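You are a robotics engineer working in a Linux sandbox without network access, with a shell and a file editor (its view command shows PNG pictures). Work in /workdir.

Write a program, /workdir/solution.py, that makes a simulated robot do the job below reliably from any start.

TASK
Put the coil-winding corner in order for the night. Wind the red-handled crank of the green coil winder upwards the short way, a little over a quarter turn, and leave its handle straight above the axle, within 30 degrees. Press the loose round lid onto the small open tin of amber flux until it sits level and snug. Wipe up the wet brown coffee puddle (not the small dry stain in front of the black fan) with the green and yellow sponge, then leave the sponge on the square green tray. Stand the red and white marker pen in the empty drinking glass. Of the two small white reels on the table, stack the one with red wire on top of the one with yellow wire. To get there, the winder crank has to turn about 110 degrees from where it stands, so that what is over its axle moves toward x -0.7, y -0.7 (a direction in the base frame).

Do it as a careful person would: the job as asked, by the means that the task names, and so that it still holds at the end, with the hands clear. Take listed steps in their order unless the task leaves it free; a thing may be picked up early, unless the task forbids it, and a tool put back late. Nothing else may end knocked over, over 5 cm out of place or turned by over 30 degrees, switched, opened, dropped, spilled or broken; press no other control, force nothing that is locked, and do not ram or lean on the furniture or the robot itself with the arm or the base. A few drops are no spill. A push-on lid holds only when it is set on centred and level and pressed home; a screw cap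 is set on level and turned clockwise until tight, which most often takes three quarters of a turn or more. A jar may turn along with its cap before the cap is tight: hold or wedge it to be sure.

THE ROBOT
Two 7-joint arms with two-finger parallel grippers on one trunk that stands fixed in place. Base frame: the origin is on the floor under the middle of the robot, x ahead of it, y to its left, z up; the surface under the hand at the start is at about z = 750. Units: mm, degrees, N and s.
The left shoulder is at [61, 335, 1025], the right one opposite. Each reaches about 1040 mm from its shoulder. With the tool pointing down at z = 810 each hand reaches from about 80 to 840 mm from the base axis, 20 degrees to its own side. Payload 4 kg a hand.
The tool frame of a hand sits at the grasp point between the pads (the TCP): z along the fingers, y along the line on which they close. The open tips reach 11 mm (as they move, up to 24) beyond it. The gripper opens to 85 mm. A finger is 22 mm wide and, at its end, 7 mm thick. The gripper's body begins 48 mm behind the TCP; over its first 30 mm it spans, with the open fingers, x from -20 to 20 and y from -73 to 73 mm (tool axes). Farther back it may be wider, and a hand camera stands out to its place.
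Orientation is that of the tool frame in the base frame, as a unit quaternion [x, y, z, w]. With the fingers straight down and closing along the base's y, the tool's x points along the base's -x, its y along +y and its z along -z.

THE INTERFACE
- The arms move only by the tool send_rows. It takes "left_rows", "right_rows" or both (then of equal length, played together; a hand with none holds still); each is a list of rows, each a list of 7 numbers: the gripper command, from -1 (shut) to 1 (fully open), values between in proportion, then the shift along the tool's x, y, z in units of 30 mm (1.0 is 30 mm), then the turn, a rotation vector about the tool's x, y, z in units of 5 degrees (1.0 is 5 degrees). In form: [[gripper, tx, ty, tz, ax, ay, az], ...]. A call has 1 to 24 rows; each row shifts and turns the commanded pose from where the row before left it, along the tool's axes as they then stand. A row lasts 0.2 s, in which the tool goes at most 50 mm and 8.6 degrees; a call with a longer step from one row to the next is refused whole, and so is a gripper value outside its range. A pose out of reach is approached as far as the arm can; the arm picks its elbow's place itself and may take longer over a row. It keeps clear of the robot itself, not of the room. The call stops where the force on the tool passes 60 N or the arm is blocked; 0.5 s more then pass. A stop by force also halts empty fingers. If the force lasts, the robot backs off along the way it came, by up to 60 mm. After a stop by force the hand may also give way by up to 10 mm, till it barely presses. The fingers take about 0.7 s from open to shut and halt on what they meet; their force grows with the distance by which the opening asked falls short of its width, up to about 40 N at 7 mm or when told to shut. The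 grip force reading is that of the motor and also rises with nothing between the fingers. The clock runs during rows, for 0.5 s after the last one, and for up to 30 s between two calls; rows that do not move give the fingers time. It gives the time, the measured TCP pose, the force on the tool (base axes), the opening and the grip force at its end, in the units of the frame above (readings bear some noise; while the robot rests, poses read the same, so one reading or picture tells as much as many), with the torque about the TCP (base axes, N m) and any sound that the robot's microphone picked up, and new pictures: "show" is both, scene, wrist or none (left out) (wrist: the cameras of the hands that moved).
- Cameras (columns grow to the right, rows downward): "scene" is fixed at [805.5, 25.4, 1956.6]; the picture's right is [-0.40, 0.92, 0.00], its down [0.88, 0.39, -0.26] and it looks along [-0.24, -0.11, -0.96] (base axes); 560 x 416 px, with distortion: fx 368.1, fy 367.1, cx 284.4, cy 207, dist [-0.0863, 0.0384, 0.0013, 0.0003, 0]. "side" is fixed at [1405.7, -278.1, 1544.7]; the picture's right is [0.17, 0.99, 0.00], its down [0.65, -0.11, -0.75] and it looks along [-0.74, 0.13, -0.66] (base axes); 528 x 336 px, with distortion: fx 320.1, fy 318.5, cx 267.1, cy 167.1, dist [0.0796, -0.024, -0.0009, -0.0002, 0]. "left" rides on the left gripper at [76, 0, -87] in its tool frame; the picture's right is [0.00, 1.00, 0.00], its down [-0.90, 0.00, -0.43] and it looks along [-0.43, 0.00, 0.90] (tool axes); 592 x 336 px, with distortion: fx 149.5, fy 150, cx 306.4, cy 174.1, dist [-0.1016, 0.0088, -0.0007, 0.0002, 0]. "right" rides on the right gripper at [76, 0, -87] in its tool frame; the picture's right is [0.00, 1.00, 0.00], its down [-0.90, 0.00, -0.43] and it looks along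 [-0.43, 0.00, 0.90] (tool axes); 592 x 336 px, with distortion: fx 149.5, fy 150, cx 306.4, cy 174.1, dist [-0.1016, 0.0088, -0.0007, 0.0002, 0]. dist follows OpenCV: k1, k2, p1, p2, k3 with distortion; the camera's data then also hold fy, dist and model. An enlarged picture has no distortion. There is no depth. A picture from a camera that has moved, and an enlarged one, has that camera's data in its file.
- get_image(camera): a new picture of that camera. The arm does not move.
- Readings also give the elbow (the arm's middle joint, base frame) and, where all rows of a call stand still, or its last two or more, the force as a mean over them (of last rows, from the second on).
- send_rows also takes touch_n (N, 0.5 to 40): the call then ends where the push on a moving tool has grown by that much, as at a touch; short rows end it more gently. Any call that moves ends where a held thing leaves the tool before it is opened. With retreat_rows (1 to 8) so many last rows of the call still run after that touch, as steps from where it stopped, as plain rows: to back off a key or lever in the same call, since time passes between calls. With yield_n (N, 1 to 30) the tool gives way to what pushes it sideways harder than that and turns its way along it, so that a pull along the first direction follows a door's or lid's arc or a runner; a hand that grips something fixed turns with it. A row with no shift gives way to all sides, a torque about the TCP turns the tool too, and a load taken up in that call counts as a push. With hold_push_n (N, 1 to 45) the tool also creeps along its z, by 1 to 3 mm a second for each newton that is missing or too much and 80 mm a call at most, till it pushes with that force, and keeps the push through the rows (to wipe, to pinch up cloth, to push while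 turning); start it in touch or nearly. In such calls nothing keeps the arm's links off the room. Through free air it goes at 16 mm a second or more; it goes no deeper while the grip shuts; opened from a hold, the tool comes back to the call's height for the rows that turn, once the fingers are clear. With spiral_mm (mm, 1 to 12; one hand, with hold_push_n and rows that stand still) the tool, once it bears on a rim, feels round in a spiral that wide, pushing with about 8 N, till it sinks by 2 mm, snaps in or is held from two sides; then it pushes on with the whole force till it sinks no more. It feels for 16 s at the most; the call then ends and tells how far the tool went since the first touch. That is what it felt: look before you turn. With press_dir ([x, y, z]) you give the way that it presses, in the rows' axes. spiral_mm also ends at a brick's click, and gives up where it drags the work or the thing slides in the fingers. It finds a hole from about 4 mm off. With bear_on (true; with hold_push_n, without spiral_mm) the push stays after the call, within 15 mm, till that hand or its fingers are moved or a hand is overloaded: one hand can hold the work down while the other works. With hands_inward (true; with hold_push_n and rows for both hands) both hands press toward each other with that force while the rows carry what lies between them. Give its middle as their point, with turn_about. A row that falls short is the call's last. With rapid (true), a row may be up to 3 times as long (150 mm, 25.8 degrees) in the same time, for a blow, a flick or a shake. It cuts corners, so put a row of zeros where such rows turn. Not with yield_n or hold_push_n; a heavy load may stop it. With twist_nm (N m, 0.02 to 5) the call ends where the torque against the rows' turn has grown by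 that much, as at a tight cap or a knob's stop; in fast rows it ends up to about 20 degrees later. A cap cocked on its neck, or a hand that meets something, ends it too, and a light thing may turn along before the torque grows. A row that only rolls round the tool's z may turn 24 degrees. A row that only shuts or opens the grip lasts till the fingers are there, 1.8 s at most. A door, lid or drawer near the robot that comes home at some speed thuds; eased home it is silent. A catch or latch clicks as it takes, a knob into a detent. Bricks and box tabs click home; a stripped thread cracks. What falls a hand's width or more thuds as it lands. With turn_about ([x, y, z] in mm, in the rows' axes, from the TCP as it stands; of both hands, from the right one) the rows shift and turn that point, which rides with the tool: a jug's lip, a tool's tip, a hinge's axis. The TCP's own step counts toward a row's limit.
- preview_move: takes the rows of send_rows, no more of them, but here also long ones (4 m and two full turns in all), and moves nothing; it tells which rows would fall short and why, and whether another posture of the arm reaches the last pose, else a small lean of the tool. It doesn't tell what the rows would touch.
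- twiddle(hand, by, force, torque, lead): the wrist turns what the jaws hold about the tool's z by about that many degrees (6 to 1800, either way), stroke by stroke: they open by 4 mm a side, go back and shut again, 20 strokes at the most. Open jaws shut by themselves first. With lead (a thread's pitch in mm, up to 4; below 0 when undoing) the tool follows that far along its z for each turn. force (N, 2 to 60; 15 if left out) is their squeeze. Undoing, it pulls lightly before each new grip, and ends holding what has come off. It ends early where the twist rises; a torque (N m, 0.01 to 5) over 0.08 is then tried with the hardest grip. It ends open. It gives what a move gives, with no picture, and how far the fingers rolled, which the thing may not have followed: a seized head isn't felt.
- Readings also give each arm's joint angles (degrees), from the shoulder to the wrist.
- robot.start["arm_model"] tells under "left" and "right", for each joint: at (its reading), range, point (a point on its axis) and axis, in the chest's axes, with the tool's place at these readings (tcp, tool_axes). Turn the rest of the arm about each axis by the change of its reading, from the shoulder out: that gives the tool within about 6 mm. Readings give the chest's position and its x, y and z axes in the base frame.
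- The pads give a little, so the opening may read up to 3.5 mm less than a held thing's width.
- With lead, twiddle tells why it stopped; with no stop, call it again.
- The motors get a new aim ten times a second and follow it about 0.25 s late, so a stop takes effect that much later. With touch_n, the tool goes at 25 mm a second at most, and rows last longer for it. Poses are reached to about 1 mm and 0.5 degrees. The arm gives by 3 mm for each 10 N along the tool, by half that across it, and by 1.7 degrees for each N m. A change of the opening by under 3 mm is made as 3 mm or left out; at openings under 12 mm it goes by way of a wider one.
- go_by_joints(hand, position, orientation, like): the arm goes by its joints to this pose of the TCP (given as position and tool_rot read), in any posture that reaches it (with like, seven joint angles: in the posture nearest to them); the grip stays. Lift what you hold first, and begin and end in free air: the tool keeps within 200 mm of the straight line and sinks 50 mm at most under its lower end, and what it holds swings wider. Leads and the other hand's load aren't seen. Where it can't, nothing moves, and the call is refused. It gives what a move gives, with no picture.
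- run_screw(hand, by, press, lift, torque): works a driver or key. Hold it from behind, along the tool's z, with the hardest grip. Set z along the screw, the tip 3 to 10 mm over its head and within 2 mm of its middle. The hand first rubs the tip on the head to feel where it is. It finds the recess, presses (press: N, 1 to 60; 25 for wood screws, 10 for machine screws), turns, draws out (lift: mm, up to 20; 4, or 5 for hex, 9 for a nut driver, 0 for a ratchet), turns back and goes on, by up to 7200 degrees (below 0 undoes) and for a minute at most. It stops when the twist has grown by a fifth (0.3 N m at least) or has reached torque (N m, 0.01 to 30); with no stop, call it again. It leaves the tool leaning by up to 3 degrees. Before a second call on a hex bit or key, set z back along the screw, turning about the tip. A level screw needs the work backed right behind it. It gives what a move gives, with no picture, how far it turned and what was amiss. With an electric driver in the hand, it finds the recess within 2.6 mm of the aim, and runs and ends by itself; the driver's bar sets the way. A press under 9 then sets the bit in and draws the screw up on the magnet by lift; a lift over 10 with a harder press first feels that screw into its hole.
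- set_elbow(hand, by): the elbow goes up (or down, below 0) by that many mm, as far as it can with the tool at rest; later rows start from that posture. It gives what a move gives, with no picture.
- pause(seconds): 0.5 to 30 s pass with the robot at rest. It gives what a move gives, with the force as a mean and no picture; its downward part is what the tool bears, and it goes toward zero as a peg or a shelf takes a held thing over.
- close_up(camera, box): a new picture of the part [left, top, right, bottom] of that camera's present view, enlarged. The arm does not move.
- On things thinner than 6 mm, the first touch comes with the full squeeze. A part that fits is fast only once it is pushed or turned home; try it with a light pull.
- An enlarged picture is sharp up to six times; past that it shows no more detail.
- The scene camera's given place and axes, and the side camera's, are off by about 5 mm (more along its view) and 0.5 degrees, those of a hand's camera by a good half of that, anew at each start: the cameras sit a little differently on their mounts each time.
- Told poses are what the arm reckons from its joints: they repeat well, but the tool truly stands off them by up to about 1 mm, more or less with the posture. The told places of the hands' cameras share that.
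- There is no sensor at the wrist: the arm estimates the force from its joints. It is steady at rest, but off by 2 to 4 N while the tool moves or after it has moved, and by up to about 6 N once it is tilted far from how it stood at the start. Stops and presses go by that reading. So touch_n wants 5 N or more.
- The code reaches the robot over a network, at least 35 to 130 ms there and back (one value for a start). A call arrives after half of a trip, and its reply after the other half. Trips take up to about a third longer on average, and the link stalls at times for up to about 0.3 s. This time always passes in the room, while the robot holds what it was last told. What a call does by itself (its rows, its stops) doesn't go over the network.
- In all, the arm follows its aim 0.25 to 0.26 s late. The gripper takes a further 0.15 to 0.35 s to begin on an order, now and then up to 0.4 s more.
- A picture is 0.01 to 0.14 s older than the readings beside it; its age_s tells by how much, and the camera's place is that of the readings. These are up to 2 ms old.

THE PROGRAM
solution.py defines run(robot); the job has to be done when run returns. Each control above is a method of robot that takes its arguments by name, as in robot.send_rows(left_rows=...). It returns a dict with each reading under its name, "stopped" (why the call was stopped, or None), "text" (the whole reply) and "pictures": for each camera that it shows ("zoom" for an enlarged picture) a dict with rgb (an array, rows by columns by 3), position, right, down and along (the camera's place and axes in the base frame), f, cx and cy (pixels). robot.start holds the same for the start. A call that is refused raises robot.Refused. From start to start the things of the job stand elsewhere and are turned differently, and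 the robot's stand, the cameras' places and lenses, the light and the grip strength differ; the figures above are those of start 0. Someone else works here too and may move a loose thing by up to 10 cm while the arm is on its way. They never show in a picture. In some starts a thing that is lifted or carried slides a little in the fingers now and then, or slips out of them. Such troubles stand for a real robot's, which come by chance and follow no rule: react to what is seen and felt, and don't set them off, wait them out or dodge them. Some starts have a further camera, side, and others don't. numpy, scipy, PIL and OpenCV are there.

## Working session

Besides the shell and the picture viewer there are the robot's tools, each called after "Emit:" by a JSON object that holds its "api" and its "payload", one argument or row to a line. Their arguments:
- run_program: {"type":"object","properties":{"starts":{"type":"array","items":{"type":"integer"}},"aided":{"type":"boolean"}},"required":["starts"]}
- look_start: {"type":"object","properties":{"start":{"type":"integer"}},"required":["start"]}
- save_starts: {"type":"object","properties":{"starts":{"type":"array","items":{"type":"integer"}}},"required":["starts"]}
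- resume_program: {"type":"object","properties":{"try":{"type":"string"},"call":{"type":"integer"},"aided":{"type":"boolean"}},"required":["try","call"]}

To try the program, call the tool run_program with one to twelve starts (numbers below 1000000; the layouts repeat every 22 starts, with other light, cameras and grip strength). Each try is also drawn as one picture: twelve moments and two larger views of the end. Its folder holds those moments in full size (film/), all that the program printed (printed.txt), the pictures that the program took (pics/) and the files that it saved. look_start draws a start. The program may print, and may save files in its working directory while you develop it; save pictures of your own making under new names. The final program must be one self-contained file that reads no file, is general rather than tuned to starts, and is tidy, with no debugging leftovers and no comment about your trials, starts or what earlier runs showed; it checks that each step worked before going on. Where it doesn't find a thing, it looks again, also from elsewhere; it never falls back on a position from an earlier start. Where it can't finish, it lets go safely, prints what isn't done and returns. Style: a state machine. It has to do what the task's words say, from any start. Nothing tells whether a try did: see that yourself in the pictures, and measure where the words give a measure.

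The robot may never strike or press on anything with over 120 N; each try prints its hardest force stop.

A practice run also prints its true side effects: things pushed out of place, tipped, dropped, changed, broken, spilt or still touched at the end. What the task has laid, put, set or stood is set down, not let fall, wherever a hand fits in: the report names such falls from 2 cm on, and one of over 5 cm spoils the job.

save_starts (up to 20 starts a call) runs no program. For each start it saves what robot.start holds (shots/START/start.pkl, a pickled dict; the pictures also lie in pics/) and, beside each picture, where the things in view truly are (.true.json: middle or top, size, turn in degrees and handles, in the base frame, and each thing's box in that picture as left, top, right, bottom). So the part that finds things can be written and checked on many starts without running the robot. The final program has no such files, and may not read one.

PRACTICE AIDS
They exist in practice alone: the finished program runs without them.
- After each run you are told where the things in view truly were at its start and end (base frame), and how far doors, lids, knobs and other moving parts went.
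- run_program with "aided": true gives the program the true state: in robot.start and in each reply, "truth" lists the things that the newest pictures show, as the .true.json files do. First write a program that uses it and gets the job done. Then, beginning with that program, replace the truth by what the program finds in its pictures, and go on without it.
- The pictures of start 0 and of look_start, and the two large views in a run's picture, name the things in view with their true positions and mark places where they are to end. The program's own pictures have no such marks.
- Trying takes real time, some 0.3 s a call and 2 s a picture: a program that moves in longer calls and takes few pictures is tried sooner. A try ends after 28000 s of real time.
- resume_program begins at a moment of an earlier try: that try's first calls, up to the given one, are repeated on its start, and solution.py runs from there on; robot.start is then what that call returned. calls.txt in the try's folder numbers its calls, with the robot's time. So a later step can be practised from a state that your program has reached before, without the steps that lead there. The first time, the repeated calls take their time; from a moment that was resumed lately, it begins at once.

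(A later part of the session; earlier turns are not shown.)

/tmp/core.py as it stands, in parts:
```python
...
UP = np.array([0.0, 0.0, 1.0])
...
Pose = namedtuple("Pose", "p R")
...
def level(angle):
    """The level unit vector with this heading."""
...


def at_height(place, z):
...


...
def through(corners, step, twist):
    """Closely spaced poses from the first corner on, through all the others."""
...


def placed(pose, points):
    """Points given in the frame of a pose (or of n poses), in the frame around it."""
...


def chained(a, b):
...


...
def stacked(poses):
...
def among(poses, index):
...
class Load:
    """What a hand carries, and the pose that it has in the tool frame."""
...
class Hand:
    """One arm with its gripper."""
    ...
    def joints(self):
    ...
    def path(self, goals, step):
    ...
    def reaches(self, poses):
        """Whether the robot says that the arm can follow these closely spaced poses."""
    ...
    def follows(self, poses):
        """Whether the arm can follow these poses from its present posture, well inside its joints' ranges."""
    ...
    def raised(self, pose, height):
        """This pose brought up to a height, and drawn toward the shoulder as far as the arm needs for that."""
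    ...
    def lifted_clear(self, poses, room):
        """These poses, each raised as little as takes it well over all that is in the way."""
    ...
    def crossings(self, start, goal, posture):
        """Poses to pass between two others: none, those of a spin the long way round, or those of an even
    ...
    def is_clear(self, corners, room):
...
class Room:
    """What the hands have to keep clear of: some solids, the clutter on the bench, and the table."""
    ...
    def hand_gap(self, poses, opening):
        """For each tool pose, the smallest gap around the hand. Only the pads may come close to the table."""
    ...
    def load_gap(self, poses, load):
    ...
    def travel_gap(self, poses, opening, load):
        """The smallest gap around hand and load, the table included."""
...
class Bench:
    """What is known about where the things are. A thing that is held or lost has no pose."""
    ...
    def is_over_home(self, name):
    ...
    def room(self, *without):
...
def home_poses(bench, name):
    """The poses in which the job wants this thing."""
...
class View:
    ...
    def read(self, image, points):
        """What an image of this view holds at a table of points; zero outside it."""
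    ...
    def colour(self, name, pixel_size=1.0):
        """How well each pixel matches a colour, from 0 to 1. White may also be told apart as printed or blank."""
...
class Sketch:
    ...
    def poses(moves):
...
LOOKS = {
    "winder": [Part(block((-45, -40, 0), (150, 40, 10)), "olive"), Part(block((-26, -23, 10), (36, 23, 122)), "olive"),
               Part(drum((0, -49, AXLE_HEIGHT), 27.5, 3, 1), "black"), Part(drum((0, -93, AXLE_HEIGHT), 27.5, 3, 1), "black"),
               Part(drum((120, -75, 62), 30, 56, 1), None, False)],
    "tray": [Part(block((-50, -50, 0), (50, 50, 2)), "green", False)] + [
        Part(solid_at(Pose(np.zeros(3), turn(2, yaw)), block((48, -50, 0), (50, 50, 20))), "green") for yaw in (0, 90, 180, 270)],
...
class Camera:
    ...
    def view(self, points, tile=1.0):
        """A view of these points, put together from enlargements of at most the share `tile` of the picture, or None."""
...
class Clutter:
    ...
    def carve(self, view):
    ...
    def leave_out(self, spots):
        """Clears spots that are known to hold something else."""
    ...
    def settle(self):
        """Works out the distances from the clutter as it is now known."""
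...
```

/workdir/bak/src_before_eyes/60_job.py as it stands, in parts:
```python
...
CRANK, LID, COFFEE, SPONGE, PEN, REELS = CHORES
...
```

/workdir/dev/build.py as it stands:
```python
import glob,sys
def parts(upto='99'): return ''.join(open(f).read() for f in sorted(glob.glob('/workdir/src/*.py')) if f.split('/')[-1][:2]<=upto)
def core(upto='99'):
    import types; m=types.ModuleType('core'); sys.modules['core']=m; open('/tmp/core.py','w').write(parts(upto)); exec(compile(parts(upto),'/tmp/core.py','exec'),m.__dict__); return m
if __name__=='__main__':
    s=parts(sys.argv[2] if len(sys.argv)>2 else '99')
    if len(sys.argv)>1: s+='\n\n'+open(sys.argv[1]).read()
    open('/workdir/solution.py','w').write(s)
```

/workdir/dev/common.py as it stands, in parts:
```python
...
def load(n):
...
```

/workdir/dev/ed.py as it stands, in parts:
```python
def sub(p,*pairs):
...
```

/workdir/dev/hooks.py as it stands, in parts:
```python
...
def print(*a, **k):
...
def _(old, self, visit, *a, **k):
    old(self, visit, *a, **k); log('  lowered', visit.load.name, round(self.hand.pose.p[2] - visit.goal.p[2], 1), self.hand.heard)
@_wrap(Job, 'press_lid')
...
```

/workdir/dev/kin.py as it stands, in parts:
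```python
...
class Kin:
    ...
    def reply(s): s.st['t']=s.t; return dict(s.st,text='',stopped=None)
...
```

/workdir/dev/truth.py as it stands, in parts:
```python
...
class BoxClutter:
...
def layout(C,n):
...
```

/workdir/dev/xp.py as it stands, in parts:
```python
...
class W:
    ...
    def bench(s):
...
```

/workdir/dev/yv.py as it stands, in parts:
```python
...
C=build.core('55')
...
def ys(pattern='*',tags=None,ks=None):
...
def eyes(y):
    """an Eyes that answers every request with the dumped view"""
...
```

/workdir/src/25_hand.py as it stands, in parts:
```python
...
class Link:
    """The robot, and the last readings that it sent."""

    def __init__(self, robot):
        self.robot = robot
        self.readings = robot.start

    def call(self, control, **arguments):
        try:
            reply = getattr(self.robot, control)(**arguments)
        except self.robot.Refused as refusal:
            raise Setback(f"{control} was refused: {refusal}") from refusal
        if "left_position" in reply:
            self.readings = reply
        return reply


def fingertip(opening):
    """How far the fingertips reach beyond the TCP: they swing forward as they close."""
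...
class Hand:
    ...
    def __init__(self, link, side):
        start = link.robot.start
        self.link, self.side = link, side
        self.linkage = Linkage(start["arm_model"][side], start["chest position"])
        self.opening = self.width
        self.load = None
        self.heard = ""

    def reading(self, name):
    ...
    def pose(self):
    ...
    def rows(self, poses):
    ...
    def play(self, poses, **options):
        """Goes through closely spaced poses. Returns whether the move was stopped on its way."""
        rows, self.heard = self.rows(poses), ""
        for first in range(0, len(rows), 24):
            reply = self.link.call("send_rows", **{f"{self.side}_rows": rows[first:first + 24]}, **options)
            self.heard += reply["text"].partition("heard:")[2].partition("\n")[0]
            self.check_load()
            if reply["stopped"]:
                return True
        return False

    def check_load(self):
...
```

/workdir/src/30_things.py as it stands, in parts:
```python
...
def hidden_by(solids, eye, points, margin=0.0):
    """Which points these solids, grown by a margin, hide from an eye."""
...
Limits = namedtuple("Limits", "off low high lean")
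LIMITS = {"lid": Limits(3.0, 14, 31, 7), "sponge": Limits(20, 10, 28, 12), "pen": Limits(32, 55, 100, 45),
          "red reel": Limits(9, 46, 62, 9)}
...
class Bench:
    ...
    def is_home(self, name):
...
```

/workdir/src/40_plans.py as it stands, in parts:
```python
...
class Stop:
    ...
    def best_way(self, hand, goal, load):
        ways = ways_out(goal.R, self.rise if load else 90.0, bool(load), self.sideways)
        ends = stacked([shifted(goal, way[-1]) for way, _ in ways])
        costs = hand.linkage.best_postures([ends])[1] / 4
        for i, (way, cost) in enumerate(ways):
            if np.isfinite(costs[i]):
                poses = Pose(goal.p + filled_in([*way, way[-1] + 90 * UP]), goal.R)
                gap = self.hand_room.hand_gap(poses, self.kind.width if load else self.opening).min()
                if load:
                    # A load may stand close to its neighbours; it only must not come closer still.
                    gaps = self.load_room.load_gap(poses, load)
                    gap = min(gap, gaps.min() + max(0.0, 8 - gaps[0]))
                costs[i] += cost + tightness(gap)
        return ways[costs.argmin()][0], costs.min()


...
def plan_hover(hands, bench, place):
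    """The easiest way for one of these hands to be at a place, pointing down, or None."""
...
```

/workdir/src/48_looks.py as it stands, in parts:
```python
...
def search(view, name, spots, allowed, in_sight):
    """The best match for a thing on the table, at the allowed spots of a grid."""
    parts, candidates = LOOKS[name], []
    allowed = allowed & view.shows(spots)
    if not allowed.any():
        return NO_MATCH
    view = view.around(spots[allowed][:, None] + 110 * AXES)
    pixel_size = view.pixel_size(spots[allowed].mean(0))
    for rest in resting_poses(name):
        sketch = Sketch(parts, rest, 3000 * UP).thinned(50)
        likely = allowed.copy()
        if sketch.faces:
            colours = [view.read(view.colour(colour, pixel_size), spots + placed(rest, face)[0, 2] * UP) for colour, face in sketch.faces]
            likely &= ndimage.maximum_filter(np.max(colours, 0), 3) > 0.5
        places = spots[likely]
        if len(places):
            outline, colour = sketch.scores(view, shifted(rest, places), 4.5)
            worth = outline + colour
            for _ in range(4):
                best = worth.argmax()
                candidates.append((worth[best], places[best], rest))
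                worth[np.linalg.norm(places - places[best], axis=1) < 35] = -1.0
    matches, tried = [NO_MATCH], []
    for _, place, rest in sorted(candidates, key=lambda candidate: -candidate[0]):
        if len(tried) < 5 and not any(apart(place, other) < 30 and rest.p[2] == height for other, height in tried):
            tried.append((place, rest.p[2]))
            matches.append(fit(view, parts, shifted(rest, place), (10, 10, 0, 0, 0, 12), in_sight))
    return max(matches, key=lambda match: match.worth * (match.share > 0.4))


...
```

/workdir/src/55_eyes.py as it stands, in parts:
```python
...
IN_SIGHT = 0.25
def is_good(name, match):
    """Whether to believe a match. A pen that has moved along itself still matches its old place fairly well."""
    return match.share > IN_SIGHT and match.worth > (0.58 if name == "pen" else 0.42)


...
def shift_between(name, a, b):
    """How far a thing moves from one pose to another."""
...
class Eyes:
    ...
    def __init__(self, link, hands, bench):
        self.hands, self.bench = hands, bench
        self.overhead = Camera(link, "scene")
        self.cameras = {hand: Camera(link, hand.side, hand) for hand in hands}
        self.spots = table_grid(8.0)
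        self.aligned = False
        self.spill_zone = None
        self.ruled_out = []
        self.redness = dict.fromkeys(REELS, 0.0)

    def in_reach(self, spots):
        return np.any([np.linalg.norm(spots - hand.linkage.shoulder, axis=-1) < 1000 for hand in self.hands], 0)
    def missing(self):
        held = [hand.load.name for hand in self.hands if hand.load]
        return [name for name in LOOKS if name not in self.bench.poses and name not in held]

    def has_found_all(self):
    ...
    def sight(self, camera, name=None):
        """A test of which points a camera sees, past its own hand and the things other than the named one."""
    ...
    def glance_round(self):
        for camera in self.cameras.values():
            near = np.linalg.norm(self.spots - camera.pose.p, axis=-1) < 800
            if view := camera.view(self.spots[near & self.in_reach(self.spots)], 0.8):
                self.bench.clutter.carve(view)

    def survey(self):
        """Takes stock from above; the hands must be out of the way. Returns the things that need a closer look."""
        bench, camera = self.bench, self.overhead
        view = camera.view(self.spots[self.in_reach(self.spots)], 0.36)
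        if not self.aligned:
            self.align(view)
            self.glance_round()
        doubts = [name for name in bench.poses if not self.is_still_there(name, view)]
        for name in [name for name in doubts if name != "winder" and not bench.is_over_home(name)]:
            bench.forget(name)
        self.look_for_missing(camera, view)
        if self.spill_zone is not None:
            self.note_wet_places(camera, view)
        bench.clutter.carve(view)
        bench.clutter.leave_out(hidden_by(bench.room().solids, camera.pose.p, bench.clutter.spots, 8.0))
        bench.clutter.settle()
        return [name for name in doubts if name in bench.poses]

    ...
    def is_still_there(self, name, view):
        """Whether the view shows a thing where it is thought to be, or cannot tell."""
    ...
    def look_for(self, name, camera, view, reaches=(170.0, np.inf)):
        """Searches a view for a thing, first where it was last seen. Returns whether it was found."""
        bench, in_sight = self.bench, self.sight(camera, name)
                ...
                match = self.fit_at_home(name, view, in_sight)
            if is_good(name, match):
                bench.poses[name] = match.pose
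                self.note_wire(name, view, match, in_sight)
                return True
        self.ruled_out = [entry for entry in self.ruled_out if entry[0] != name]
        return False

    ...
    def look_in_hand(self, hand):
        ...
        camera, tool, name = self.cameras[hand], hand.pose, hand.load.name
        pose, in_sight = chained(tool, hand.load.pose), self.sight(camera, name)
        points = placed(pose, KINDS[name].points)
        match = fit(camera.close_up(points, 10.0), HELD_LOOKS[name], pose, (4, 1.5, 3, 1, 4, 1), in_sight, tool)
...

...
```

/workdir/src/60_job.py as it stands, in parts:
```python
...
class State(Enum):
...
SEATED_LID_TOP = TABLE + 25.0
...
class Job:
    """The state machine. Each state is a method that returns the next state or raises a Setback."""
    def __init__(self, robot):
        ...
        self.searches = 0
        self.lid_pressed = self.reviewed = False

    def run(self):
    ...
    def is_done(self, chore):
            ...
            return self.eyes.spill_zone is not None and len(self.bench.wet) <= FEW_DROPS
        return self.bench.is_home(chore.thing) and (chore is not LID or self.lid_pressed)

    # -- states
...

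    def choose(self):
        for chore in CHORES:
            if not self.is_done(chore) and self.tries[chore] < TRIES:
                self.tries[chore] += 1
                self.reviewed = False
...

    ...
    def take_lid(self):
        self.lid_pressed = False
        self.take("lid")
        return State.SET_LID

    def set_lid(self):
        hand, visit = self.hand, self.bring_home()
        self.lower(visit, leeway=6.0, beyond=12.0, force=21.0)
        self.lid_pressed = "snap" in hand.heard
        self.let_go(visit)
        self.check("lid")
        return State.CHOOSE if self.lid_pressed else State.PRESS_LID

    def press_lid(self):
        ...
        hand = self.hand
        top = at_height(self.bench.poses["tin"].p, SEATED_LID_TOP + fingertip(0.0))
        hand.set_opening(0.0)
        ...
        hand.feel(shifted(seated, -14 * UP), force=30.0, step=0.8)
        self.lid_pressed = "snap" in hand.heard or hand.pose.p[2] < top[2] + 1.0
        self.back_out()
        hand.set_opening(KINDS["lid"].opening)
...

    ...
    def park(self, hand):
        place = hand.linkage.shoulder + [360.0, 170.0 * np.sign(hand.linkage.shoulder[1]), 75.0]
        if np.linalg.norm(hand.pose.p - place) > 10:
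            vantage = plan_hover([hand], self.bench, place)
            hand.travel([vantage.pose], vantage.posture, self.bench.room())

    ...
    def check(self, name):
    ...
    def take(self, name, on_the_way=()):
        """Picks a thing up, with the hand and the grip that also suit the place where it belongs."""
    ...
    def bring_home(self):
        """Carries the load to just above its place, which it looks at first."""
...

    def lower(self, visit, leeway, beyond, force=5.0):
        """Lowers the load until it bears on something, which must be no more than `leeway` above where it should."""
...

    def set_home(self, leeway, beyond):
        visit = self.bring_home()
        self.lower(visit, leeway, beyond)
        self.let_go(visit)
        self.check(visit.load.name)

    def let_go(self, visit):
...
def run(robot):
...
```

View /workdir/view/z.png

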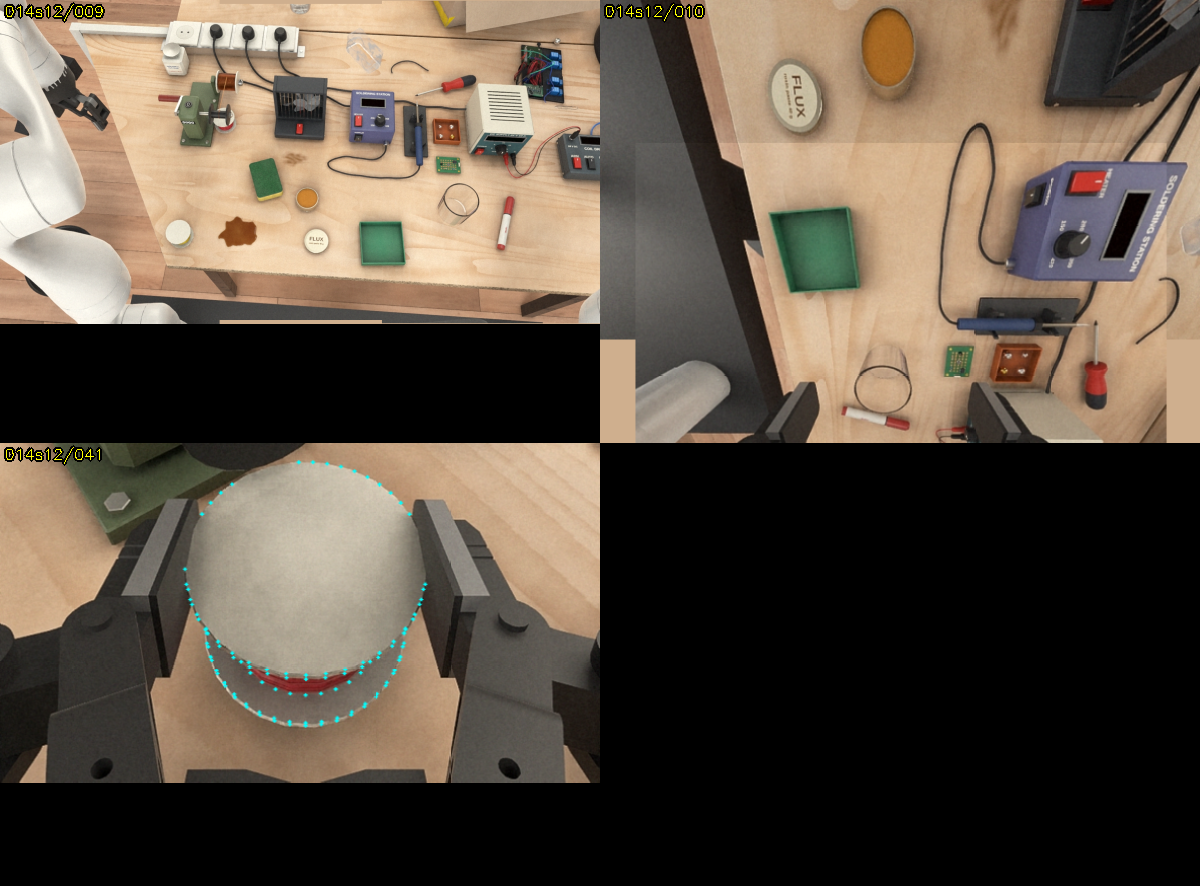

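```bash
cd /workdir/dev; cat src 2>/dev/null; cat ../src/20_arm.py; sed -n 1,60p kin.py
```

```text
# ---------------------------------------------------------------- the arms

class Linkage:
    """Closed-form kinematics of one arm, near enough to judge reach and to name a posture."""

    SWIVELS = np.arange(-75.0, 76.0, 15.0)

    def __init__(self, model, chest):
        axes = np.array(model["axis"], float)
        points = np.vstack([model["point"], model["tcp"]]).astype(float)
        tool = np.array(model["tool_axes"], float).T
        for j, angle in enumerate(model["at"]):
            back = Rotation.from_rotvec(-np.radians(angle) * axes[j] / np.linalg.norm(axes[j])).as_matrix()
            axes[j + 1:] = axes[j + 1:] @ back.T
            points[j + 1:] = (points[j + 1:] - points[j]) @ back.T + points[j]
            tool = back @ tool
        self.signs = np.sign(axes.sum(1))
        self.tool = tool
        self.shoulder = np.array(chest) + points[1]
        self.upper, self.fore, self.hand = np.diff(points[[1, 3, 5, 7], 2])
        self.low, self.high = np.array(model["range"], float).T

    def postures(self, p, R):
        """For poses (n): joint angles (n, k, 7) of k ways to hold elbow and wrist, and their strain (n, k)."""
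        reach = p - self.hand * R[:, :, 2] - self.shoulder
        span = np.linalg.norm(reach, axis=1)
        line = reach / span[:, None]
        cos_elbow = (span ** 2 - self.upper ** 2 - self.fore ** 2) / (2 * self.upper * self.fore)
        bend = np.arccos(np.clip(cos_elbow, -1, 1))
        rise = np.arctan2(self.fore * np.sin(bend), self.upper + self.fore * np.cos(bend))[:, None, None]
        side = np.cross(UP, line)
        side /= np.linalg.norm(side, axis=1, keepdims=True) + 1e-9
        swivel = np.radians(self.SWIVELS)[None, :, None]
        out = np.cos(swivel) * np.cross(line, side)[:, None] + np.sin(swivel) * side[:, None]
        upper = np.cos(rise) * line[:, None] + np.sin(rise) * out
        hinge = np.cross(out, line[:, None])
        upper_frame = np.stack([np.cross(hinge, upper), hinge, upper], -1)
        q4 = np.broadcast_to(np.degrees(bend)[:, None], upper.shape[:2])
        wrist_frame = (upper_frame @ turn(1, q4)).swapaxes(-1, -2) @ (R @ self.tool.T)[:, None]
        q = np.stack([*self._zyz(upper_frame), q4, *self._zyz(wrist_frame)], -1)
        flipped = q * [1, 1, 1, 1, 1, -1, 1] + [0, 0, 0, 0, 180, 0, 180]
        q = wrap(np.concatenate([q, flipped], 1) * self.signs)
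        room = np.minimum(q - self.low, self.high - q)
        elbow_height = np.tile(self.upper * upper[..., 2], 2)
        strain = (np.clip(1 - room / [35, 25, 35, 22, 35, 20, 35], 0, 1) ** 2).sum(-1) * 3
        strain += np.clip(1 - np.abs(q[..., 5]) / 30, 0, 1) * 2 + (np.tile(self.SWIVELS, 2) / 60) ** 2
        strain += np.clip(1 - elbow_height / 120, 0, 2)
        # With the upper arm upright, the shoulder may turn over into a posture that cannot reach far.
        slope = 90 - np.degrees(np.arcsin(line[:, 2]) + rise[:, 0, 0])
        strain += 3 * np.clip(1 - slope[:, None] / 12, 0, 3) ** 2
        strain[(room < [8, 6, 8, 5, 8, 4, 8]).any(-1) | (elbow_height < 0)] = np.inf
        return q, strain

    @staticmethod
    def _zyz(M):
        return (heading(M[..., 2]), np.degrees(np.arccos(np.clip(M[..., 2, 2], -1, 1))),
                np.degrees(np.arctan2(M[..., 2, 1], -M[..., 2, 0])))

    def tool_pose(self, joints):
        q = joints * self.signs
        upper = turn(2, q[0]) @ turn(1, q[1]) @ turn(2, q[2])
        fore = upper @ turn(1, q[3])
        hand = fore @ turn(2, q[4]) @ turn(1, q[5]) @ turn(2, q[6])
        reach = self.upper * upper[:, 2] + self.fore * fore[:, 2] + self.hand * hand[:, 2]
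        return Pose(self.shoulder + reach, hand @ self.tool)

    def posture_like(self, pose, joints):
        """The posture for a pose that is most like these joint angles, or None if it is out of reach."""
        (q,), (strain,) = self.postures(*stacked([pose]))
        unlike = np.abs(q - joints).max(1) + 10 * strain
        return q[unlike.argmin()] if np.isfinite(unlike.min()) else None

    def best_postures(self, stations):
        """The easiest way to pass through a series of poses, each given for n plans, without changing posture.

        Returns the joint angles at the first pose (n, 7) and the strain (n), which is infinite if out of reach.
        """
        ways = [self.postures(*station) for station in stations]
        strain = np.max([way[1] for way in ways], 0)
        for (before, _), (after, _) in zip(ways, ways[1:]):
            strain[np.abs(after - before).max(-1) > 90] = np.inf
        pick = strain.argmin(1)
        each = np.arange(len(pick))
        return ways[0][0][each, pick], strain[each, pick]
"""kinematic stand-in for the robot, to test plans and routes offline"""
from truth import *
import sys, time, io
C=build.core('99'); LOG=[]
C.log=lambda *a:None
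class Refused(Exception): pass
class Kin:
    Refused=Refused
    def __init__(s,n):
        s.start=load(n)[0]; s.t=0; s.st={k:v for k,v in s.start.items() if k not in('pictures','arm_model')}
        s.K={h:C.Linkage(s.start['arm_model'][h],s.start['chest position']) for h in('left','right')}
        for k in s.K.values(): k.SWIVELS=np.arange(-90.,91,3)
        s.swings=0; s.mingap={}
    def pose(s,h): return C.Pose(np.array(s.st[h+'_position']),C.Rotation.from_quat(s.st[h+'_tool_rot']).as_matrix())
    def ik(s,h,P,q):
        (Q,),(st,)=s.K[h].postures(*C.stacked([P])); k=s.K[h]
        ok=((Q>k.low)&(Q<k.high)).all(1)
        d=np.abs(Q-q)[:,3:].max(1); c=np.where(ok,np.linalg.norm((Q-q)[:,3:],axis=1)+3*np.minimum(st,12),np.inf); i=c.argmin()
        return Q[i] if ok[i] and d[i]<45 else None
    def sim(s,h,rows):
        P=s.pose(h); q=np.array(s.st[h+'_joint angles']); out=[]
        for r in rows:
            N=C.Pose(P.p+P.R@np.array(r[1:4])*30,P.R@C.Rotation.from_rotvec(np.array(r[4:])*5,degrees=True).as_matrix())
            for M in C.between(P,N,25,4) or [N]:
                q2=s.ik(h,M,q)
                if q2 is None: return out,False
                q=q2
            P=N; out.append((P,q))
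        return out,True
    def put(s,h,P,q):
        s.st[h+'_position']=P.p.tolist(); s.st[h+'_tool_rot']=C.Rotation.from_matrix(P.R).as_quat().tolist(); s.st[h+'_joint angles']=q.tolist()
    def reply(s): s.st['t']=s.t; return dict(s.st,text='',stopped=None)
    def preview_move(s,**k):
        (key,rows),=k.items(); return dict(text='ok' if s.sim(key[:-5],rows)[1] else 'fall short')
    def send_rows(s,touch_n=None,**k):
        (key,rows),=k.items(); h=key[:-5]
        for r in rows: assert np.linalg.norm(r[1:4])*30<=50 and np.linalg.norm(r[4:])*5<=8.6,r
        out,ok=s.sim(h,rows); s.t+=0.2*len(rows)+0.5
        if not ok: LOG.append('short')
        if out: s.put(h,*out[-1])
        L=s.job.hand.load
        if L and out: s.mingap[L.name[:3]]=max(s.mingap.get(L.name[:3],0),*[round(C.chained(P,L.pose).p[2]-750) for P,_ in out])
        w=(rows[-1][0]+1)*42.5; hand=s.job.hand; W=0
        if w in(44,0,12) or abs(w-44)<.01 or abs(w-12)<.01:
            W=18 if w<13 else 46 if (hand.load and hand.load.name=='sponge') or ('sponge' in s.job.bench.poses and C.apart(s.pose(h).p,s.job.bench.poses['sponge'].p)<30) else 58
        s.st[h+'_grip_width']=max(w,W); s.st[h+'_finger_force']=20 if W else 0
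        return s.reply()
    def go_by_joints(s,hand,position,orientation,like):
        s.swings+=1; LOG.append('SWING'+('+load' if s.job.hand.load else '')); s.t+=6
        s.put(hand,C.Pose(np.array(position),C.Rotation.from_quat(orientation).as_matrix()),np.array(like)); return s.reply()
class Eyes:
    def __init__(s,link,hands,bench):
        s.bench=bench; P=layout(C,N); bench.crank=P.pop('crank'); bench.poses=P; w=P['winder']; bench.clutter=BoxClutter(C,w)
        c=w.p+w.R@[-260,-156,0]; bench.wet=np.array([c+r*C.level(a) for r in(12,25,38) for a in range(0,360,30)]); s.wiped=0
    def survey(s): pass
    def relocate(s,name,hand): return 0
    def look_in_hand(s,hand): pass
    def wet_places(s,hand): s.wiped+=1; return s.bench.wet if s.wiped==1 else s.bench.wet[:0]
C.Eyes=Eyes
_take=C.plan_transfer
```

```bash
cd /workdir/dev; cat > t18.py <<'E'
from yv import *
C2=build.core('99'); C=C2
import pickle
y=list(ys('014_start12',ks=[41]))[0]; F=pickle.load(open('/workdir/runs/014_start12/first.pkl','rb'))
st=load(12)[0]
class L: robot=types.SimpleNamespace(start=st); readings=dict(st)
hands=[C.Hand(L,s) for s in('left','right')]; h=hands[1]
b=C.Bench([x.linkage.shoulder for x in hands]); b.poses.update({k:C.Pose(*v) for k,v in y.poses.items()}); b.crank=y.crank; b.clutter.heights=F['heights'].astype(float); b.clutter.settle()
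P=C.Pose(*y.hands['right']['pose']); ld=C.Load('red reel',C.Pose(*y.hands['right']['load'][1]))
up=h.raised(P,1100); print(P.p.round(),up.p.round(),P.R[:,2].round(2))
ps=C.stacked([P]+C.through([P,up],12,4)); room=b.room()
print(room.hand_gap(ps,58).round()); print(room.load_gap(ps,ld).round())
print(C.Room([],b.clutter).load_gap(ps,ld).round())
w=b.poses['winder']; print(((C.chained(P,ld.pose).p-w.p)@w.R).round())
E
python3 t18.py
```

```text
[575. 256. 812.] [ 575.  256. 1100.] [ 0.58  0.74 -0.35]
[ 13.   6.   1.   1.   4.   7.  13.  19.  19.  21.  26.  33.  41.  49.
  58.  70.  82.  94. 106. 118. 130. 142. 154. 166. 178.]
[  6.   2.  -0.  -8.  -6.  -2.  -8.   2.   2.  10.  22.  34.  46.  58.
  70.  82.  88.  93.  99. 109. 121. 132. 144. 156. 168.]
[  9.  12.  12.  12.  12.  12.  14.  18.  25.  34.  45.  56.  67.  75.
  79.  84.  88.  93.  99. 109. 121. 132. 144. 156. 168.]
[ -12. -115.   25.]
```

```bash
cd /workdir/dev; cat ed.py; mkdir -p ../bak; cp -r ../src ../bak/src_0800; python3 - <<'E'
from ed import sub
sub('25_hand.py',
('''    """The robot, and the last readings that it sent."""
''','''    """The robot, the last readings that it sent, and the sounds that it has heard."""
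'''),
('''        self.readings = robot.start

''','''        self.readings = robot.start
        self.heard = ""

'''),
('''            self.readings = reply
''','''            self.readings = reply
        self.heard += reply["text"].partition("heard:")[2].partition("\\n")[0]
'''),
('''        self.load = None
        self.heard = ""
''','''        self.load = None
'''),
('''        rows, self.heard = self.rows(poses), ""
''','''        rows = self.rows(poses)
'''),
('''            self.heard += reply["text"].partition("heard:")[2].partition("\\n")[0]
            self.check_load()''','''            self.check_load()'''))
sub('30_things.py',
('"lid": Limits(3.0, 14, 31, 7)','"lid": Limits(9, 14, 33, 14)'))
sub('40_plans.py',
('''                    # A load may stand close to its neighbours; it only must not come closer still.
                    gaps = self.load_room.load_gap(poses, load)
                    gap = min(gap, gaps.min() + max(0.0, 8 - gaps[0]))
''','''                    # A load may stand close to its neighbours, as long as its way leads away from them.
                    gaps, gone = self.load_room.load_gap(poses, load), np.linalg.norm(poses.p - goal.p, axis=1)
                    gap = min(gap, (gaps + np.maximum(8 - gaps[0] - 0.1 * gone, 0)).min())
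'''))
sub('48_looks.py',
('''        if sketch.faces:
            colours = [view.read(view.colour(colour, pixel_size), spots + placed(rest, face)[0, 2] * UP) for colour, face in sketch.faces]
            likely &= ndimage.maximum_filter(np.max(colours, 0), 3) > 0.5
''','''        for colour in dict(sketch.faces):
            middles = [placed(rest, points).mean(0) for other, points in sketch.faces if other == colour]
            shown = np.max([view.read(view.colour(colour, pixel_size), spots + middle) for middle in middles], 0)
            likely &= ndimage.maximum_filter(shown, 3) > 0.5
'''))
sub('55_eyes.py',
('''    """Whether to believe a match. A pen that has moved along itself still matches its old place fairly well."""
    return match.share > IN_SIGHT and match.worth > (0.58 if name == "pen" else 0.42)
''','''    """Whether to believe a match. The winder has more parts than its look tells of."""
    return match.share > IN_SIGHT and match.worth > (0.3 if name == "winder" else 0.42)
'''),
('''        bench.clutter.carve(view)
        bench.clutter.leave_out(hidden_by(bench.room().solids, camera.pose.p, bench.clutter.spots, 8.0))
        bench.clutter.settle()
        return [name for name in doubts if name in bench.poses]
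''','''        self.note_clutter(view)
        return [name for name in doubts if name in bench.poses]

    def note_clutter(self, view):
        clutter = self.bench.clutter
        clutter.carve(view)
        clutter.leave_out(hidden_by(self.bench.room().solids, self.overhead.pose.p, clutter.spots, 8.0))
        clutter.settle()
'''),
('''            self.look_for_missing(camera, view)

    def look_for_missing''','''            self.look_for_missing(camera, view)
            self.note_clutter(view)

    def look_for_missing'''),
('''        if is_good(name, match):
            bench.poses[name] = match.pose
            return shift_between(name, was, match.pose)
''','''        # A pen that has moved along itself still matches its old place fairly well.
        if is_good(name, match) and (name != "pen" or match.worth > 0.58):
            bench.poses[name] = match.pose
            return shift_between(name, was, match.pose)
'''),
('''        pose, in_sight = chained(tool, hand.load.pose), self.sight(camera, name)
''','''        pose, in_sight = chained(tool, hand.load.pose), self.sight(camera, name)
'''))
sub('60_job.py',
('''        self.lid_pressed = self.reviewed = False''','''        self.lid_felt_seated = self.reviewed = False'''),
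('''        return self.bench.is_home(chore.thing) and (chore is not LID or self.lid_pressed)
''','''        if chore is LID:
            return self.lid_felt_seated or "snap" in self.link.heard
        return self.bench.is_home(chore.thing)
'''),
('''        self.lid_pressed = False
        self.take("lid")
''','''        self.take("lid")
        self.link.heard = ""
'''),
('''        hand, visit = self.hand, self.bring_home()
        self.lower(visit, leeway=6.0, beyond=12.0, force=21.0)
        self.lid_pressed = "snap" in hand.heard
        self.let_go(visit)
        self.check("lid")
        return State.CHOOSE if self.lid_pressed else State.PRESS_LID
''','''        self.set_home(leeway=6.0, beyond=12.0, force=21.0)
        return State.CHOOSE if self.is_done(LID) else State.PRESS_LID
'''),
('''        top = at_height(self.bench.poses["tin"].p, SEATED_LID_TOP + fingertip(0.0))''',
'''        top = at_height(self.bench.poses["lid"].p, SEATED_LID_TOP + fingertip(0.0))'''),
('''        self.lid_pressed = "snap" in hand.heard or hand.pose.p[2] < top[2] + 1.0
''','''        self.lid_felt_seated = abs(hand.pose.p[2] - top[2]) < 1.5
'''),
('''    def lower(self, visit, leeway, beyond, force=5.0):''','''    def lower(self, visit, leeway, beyond, force):'''),
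('''    def set_home(self, leeway, beyond):
        visit = self.bring_home()
        self.lower(visit, leeway, beyond)
''','''    def set_home(self, leeway, beyond, force=5.0):
        visit = self.bring_home()
        self.lower(visit, leeway, beyond, force)
'''),
('''        if np.linalg.norm(hand.pose.p - place) > 10:
            vantage = plan_hover([hand], self.bench, place)
''','''        if np.linalg.norm(hand.pose.p - place) > 10 and (vantage := plan_hover([hand], self.bench, place)):
'''))
E
sed -i "s/self.hand.heard)/self.link.heard)/" hooks.py; grep -n "lid_felt\|heard" ../src/*.py; grep -n "snap\|press_lid\|PRESS" ../runs/014_start8/log.txt; cat ../runs/014_start51/calls.txt | awk '$2>125 && $2<140' | head -20; ls ../runs/014_start51 | grep -v "^y"
```

```text
def sub(p,*pairs):
    p='/workdir/src/'+p; s=open(p).read()
    for a,b in pairs:
        assert s.count(a)==1,(p,a,s.count(a)); s=s.replace(a,b)
    open(p,'w').write(s)
../src/25_hand.py:12:    """The robot, the last readings that it sent, and the sounds that it has heard."""
../src/25_hand.py:17:        self.heard = ""
../src/25_hand.py:26:        self.heard += reply["text"].partition("heard:")[2].partition("\n")[0]
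../src/60_job.py:59:        self.lid_felt_seated = self.reviewed = False
../src/60_job.py:79:            return self.lid_felt_seated or "snap" in self.link.heard
../src/60_job.py:142:        self.link.heard = ""
../src/60_job.py:160:        self.lid_felt_seated = abs(hand.pose.p[2] - top[2]) < 1.5
28:  PRESS
29:   ! 122.0 ['heard: snap'] 
79 125.8 s send_rows
80 126.8 s send_rows
81 127.7 s send_rows
82 128.6 s send_rows
83 134.1 s send_rows
84 136.9 s send_rows
85 138.8 s send_rows
86 139.8 s send_rows
calls.txt
film
film.png
first.pkl
log.txt
pics
printed.txt
solution.py
```

```bash
cd /workdir/dev; python3 - <<'E'
from ed import sub
sub('55_eyes.py',
('''        self.ruled_out = []
        self.redness = dict.fromkeys(REELS, 0.0)

''','''        self.wanted = list(LOOKS)
        self.ruled_out = []
        self.redness = dict.fromkeys(REELS, 0.0)

'''),
('''        return [name for name in LOOKS if name not in self.bench.poses and name not in held]
''','''        return [name for name in self.wanted if name not in self.bench.poses and name not in held]

    def let_be(self, *names):
        """Stops keeping track of things that are finished with."""
        self.wanted = [name for name in self.wanted if name not in names]
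'''),
('''        doubts = [name for name in bench.poses if not self.is_still_there(name, view)]''',
'''        doubts = [name for name in self.wanted if name in bench.poses and not self.is_still_there(name, view)]'''))
sub('60_job.py',
('''    def choose(self):
''','''    def choose(self):
        if self.is_done(LID):
            self.eyes.let_be("tin")
'''))
s=open('kin.py').read()
a=s.index('class Eyes:'); b=s.index('C.Eyes=Eyes')
s=s[:a]+'''class Eyes:
    def __init__(s,link,hands,bench):
        s.bench=bench; P=layout(C,N); bench.crank=P.pop('crank'); bench.poses.update(P); w=P['winder']; bench.clutter=BoxClutter(C,w); s.link=link
        c=w.p+w.R@[-260,-156,0]; bench.wet=np.array([c+r*C.level(a) for r in(12,25,38) for a in range(0,360,30)]); s.wiped=0; s.spill_zone=1; s.cameras={h:h for h in hands}
    def get_bearings(s): pass
    def survey(s): return []
    def has_found_all(s): return True
    def let_be(s,*a): pass
    def tell_reels_apart(s): return True
    def relocate(s,name,hand):
        if name=='lid' and s.bench.is_over_home('lid'): s.link.heard='snap'; s.bench.poses['lid']=among0(C.home_poses(s.bench,'lid'))
        elif name in C.HOMES and s.bench.is_over_home(name): s.bench.poses[name]=among0(C.home_poses(s.bench,name))
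        return 0
    def look_in_hand(s,hand): pass
    def note_wet_places(s,cam): s.wiped+=1; s.bench.wet=s.bench.wet if s.wiped==1 else s.bench.wet[:0]
among0=lambda P:C.among(P,0)
'''+s[b:]
open('kin.py','w').write(s); print(s[s.index('C.Eyes=Eyes'):])
E
cat kall.sh
```

```text
C.Eyes=Eyes
_take=C.plan_transfer
def pt(hands,S,H,*a):
    v=_take(hands,S,H,*a)
    if v:
        R=v.goal.R; LOG.append(f"{S.name[:3]}:{v.hand.side[0]} p{-np.degrees(np.arcsin(R[2,0])):.0f} r{np.degrees(np.arcsin(R[2,1])):.0f} c{v.cost:.0f} g{S.hand_room.hand_gap(v.goal,S.opening):.0f}"+(' F' if v.posture[5]<0 else ''))
    return v
C.plan_transfer=pt
C.print=lambda *a:LOG.append('<'+' '.join(map(str,a))+'>') if not LOG or LOG.count('<'+' '.join(map(str,a))+'>')<1 else None
if __name__=='__main__':
  for N in (map(int,sys.argv[1:]) if len(sys.argv)>1 else range(22)):
    LOG.clear(); r=Kin(N); t=time.time(); r.job=C.Job(r); r.job.run()
    print(N,f't{r.t:.0f} cpu{time.time()-t:.0f}',' | '.join(LOG),list(r.mingap.values()),flush=True)

(timeout 570 python3 kin.py 0 1 2 3 4 5 6 7 8 9 10 > /tmp/a.txt 2>&1 & timeout 570 python3 kin.py 11 12 13 14 15 16 17 18 19 20 21 > /tmp/b.txt 2>&1; wait); cat /tmp/a.txt /tmp/b.txt | sed 's/p-0 r0 //g; s/p0 r0 //g'
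```

```bash
cd /workdir/dev; bash kall.sh 2>&1 | sed 's/lid:. c[01] g[0-9]* | //; s/spo:. c[01] g[0-9]* | //' | cut -c1-220
```

```text
0 t182 cpu50 pen:r p-15 r0 c1 g27 | red:r p10 r0 c0 g48 [57, 62, 191, 88]
1 t192 cpu22 pen:r p-15 r0 c0 g30 | red:l p20 r0 c0 g19 [57, 63, 192, 192]
2 t186 cpu26 pen:r p-15 r14 c0 g32 | red:l c0 g49 [57, 64, 191, 61]
3 t188 cpu44 pen:r p-30 r0 c0 g33 | red:r p-40 r0 c0 g48 [57, 63, 193, 90]
4 t139 cpu40 pen:r c1 g16 | <STAND_PEN: the right hand has no room to rise> | <SURVEY: the right hand has no room to rise> | pen:r p45 r0 c5 g5 | <TAKE_PEN: the right hand has no room to rise> | pen:r p45 r0 c5 g5 | pen:
5 t183 cpu33 lid:r p8 r0 c1 g41 | spo:r p12 r0 c0 g35 | pen:r p-15 r0 c0 g38 | red:r p10 r0 c0 g19 [65, 55, 192, 72]
6 t183 cpu36 pen:r p-30 r0 c0 g33 | red:l p10 r0 c0 g45 [57, 53, 193, 72]
7 t185 cpu51 pen:r p-15 r0 c0 g38 | red:l p-10 r0 c0 g48 [57, 53, 192, 67]
8 t181 cpu22 pen:r p-15 r0 c0 g20 | red:l p-70 r0 c6 g9 [57, 53, 193, 58]
9 t182 cpu38 SWING | pen:r p-15 r14 c0 g32 | red:l c0 g18 [64, 54, 193, 67]
10 t174 cpu53 pen:r p-15 r0 c0 g38 | red:r c0 g48 [57, 53, 193, 68]
11 t171 cpu49 pen:r p15 r0 c0 g28 | red:l p10 r0 c0 g26 [57, 65, 192, 72]
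12 t195 cpu20 pen:r p15 r0 c0 g38 | red:r p-70 r0 c5 g8 F [57, 57, 193, 67]
13 t178 cpu30 SWING | pen:r p-15 r0 c0 g38 | red:l p10 r0 c0 g34 [57, 62, 190, 88]
14 t196 cpu27 spo:r p12 r0 c2 g7 | pen:r p-15 r0 c0 g38 | red:l p-10 r0 c1 g17 [57, 59, 193, 189]
15 t207 cpu24 lid:r p8 r0 c1 g30 | spo:r p24 r0 c0 g37 | pen:r p15 r0 c0 g28 | red:l p-10 r0 c1 g48 [65, 74, 192, 190]
16 t201 cpu13 pen:r p-15 r0 c0 g33 | red:l p-70 r0 c17 g6 [57, 53, 194, 186]
17 t181 cpu35 pen:r p15 r7 c1 g16 | red:r p-40 r0 c0 g38 [57, 53, 191, 100]
18 t190 cpu16 pen:r p-15 r0 c0 g30 | red:l p-10 r0 c9 g6 [57, 57, 192, 158]
19 t183 cpu31 pen:r p-15 r0 c0 g38 | red:l p10 r0 c0 g48 [57, 53, 191, 72]
20 t189 cpu31 spo:l p-12 r0 c1 g12 | pen:r p15 r0 c0 g38 | red:r p20 r0 c0 g31 [57, 50, 194, 140]
21 t231 cpu41 pen:r p-15 r0 c0 g30 | red:r p50 r0 c2 g9 | SWING+load | <STACK_REEL: there is no clear way for the right hand> | <TAKE_REEL: the red reel has not been found> | <Not done: stack the red reel on the yellow o
```

```bash
cd /workdir/dev
cat > t19.py <<'E'
import kin,sys,numpy as np
C=kin.C
_cp=C.Hand.change_posture
def cp(self,goal,posture,room):
    print('CHANGE',self.side,'from',self.pose.p.round(),self.pose.R[:,2].round(2),self.joints.round(),'to',goal.p.round(),goal.R[:,2].round(2),posture.round(),self.load and self.load.name)
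    up=self.raised(self.pose,1100); ps=C.stacked([self.pose]+C.through([self.pose,up],12,4))
    print('  up',up.p.round(),room.travel_gap(ps,self.width,self.load).round()[:14])
    _cp(self,goal,posture,room); print('  now',self.pose.p.round(),self.joints.round())
C.Hand.change_posture=cp
_rt=C.Hand.route
def rt(self,way,posture,room):
    r=_rt(self,way,posture,room)
    if r is None:
        here,goal=self.pose,way[0]; onward=C.through(way,28,7.5); out=[]
        for height in (0,900,1000):
            up,over=self.raised(here,height),self.raised(goal,height)
            for crossing in self.crossings(up,over,posture):
                corners=[here,*self.lifted_clear([up]+C.through([up,*crossing,over],28/1.5,7.0),room),goal]; poses=C.through(corners,28,7.5)
                out.append(''.join('CFR'[i] if v else '-' for i,v in enumerate((self.is_clear(corners,room),self.follows(poses+onward),self.reaches(poses+onward)))))
        print(' no route',out,'way',[w.p.round().tolist() for w in way],'gaps',room.travel_gap(C.stacked([here]+way),self.width,self.load).round())
    return r
C.Hand.route=rt
def stop(*a):
    print(*a); raise SystemExit
C.print=stop
kin.N=int(sys.argv[1]); r=kin.Kin(kin.N); r.job=C.Job(r); r.job.run(); print(kin.LOG)
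E
(python3 t19.py 4 > /tmp/a.txt 2>&1 & python3 t19.py 21 > /tmp/b.txt 2>&1; wait); cat /tmp/a.txt /tmp/b.txt
```

```text
 no route ['-FR', '---', '-FR', '-FR', '---', '-FR', '-FR', '---', '-FR'] way [[781.0, -319.0, 957.0]] gaps [-6. 71.]
CHANGE right from [ 718. -364.  848.] [ 0.73  0.68 -0.  ] [-68. 106. -78.  90. -17.  21. -55.] to [ 781. -319.  957.] [ 0.17  0.3  -0.94] [  -6.   58.    0.   32.  -18.   82. -112.] None
  up [ 718. -364. 1100.] [ -6.   6.  18.  30.  42.  54.  66.  78.  90. 102. 114. 126. 138. 147.]
STAND_PEN: the right hand has no room to rise
 no route ['---', '-FR', '-FR', '---', '-FR', '-FR', '---', '-FR', '-FR'] way [[387.0, 341.0, 875.0]] gaps [16. 17.]
CHANGE right from [588. 148. 806.] [-0.26  0.72 -0.64] [ 20.  70. -10.  52. -47.  65. -69.] to [387. 341. 875.] [ 0.66  0.38 -0.64] [78. 53.  0. 78. 76. 36. 72.] red reel
  up [ 588.  148. 1100.] [16. 16. 15. 14. 14. 14. 14. 15. 21. 25. 30. 39. 49. 59.]
  now [ 387.  341. 1100.] [ 67.  40. -21.  62.  62.  59. 106.]
 no route ['-FR', '---', '-FR', '-FR', '---', '-FR', '-FR', '---', '-FR'] way [[387.0, 341.0, 875.0]] gaps [123.  17.]
STACK_REEL: there is no clear way for the right hand
```

```bash
cd /workdir/dev; python3 - <<'E'
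s=open('t19.py').read()
s=s.replace("""    return r
C.Hand.route""","""        col=C.Pose(goal.p+np.arange(0,240,15.)[:,None]*C.UP,goal.R); print('   column',room.hand_gap(col,self.width).round(),self.load and room.load_gap(col,self.load).round())
        print('   last', room.travel_gap(C.stacked(corners[:1]+C.through(corners,12,4)),self.width,self.load).round()[::2])
    return r
C.Hand.route""")
open('t19.py','w').write(s)
E
python3 t19.py 21 2>&1 | tail -9; python3 - <<'E'
import sys; sys.path.insert(0,'/workdir/dev')
import kin
P=kin.layout(kin.C,21); print({k:v.p.round().tolist() for k,v in P.items() if k!='crank'})
E
```

```text
CHANGE right from [588. 148. 806.] [-0.26  0.72 -0.64] [ 20.  70. -10.  52. -47.  65. -69.] to [387. 341. 875.] [ 0.66  0.38 -0.64] [78. 53.  0. 78. 76. 36. 72.] red reel
  up [ 588.  148. 1100.] [16. 16. 15. 14. 14. 14. 14. 15. 21. 25. 30. 39. 49. 59.]
  now [ 387.  341. 1100.] [ 67.  40. -21.  62.  62.  59. 106.]
 no route ['-FR', '---', '-FR', '-FR', '---', '-FR', '-FR', '---', '-FR'] way [[387.0, 341.0, 875.0]] gaps [123.  17.]
   column [ 17.   6.   2.  10.  19.  31.  44.  58.  72.  87. 102. 103. 106. 110.
 116. 123.] [ 19.  14.  14.  14.  14.  20.  32.  45.  59.  74.  88. 103. 118. 133.
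 148. 162.]
   last [123. 116. 110. 106.  97.  80.  64.  43.  23.  13.   3.   8.]
STACK_REEL: there is no clear way for the right hand
{'lid': [537.0, -169.0, 750.0], 'glass': [907.0, -403.0, 750.0], 'pen': [696.0, -394.0, 750.0], 'tray': [694.0, -238.0, 750.0], 'sponge': [568.0, 21.0, 750.0], 'tin': [516.0, -72.0, 750.0], 'winder': [502.0, 262.0, 750.0], 'red reel': [568.0, 203.0, 750.0], 'yellow reel': [385.0, 340.0, 750.0]}
```

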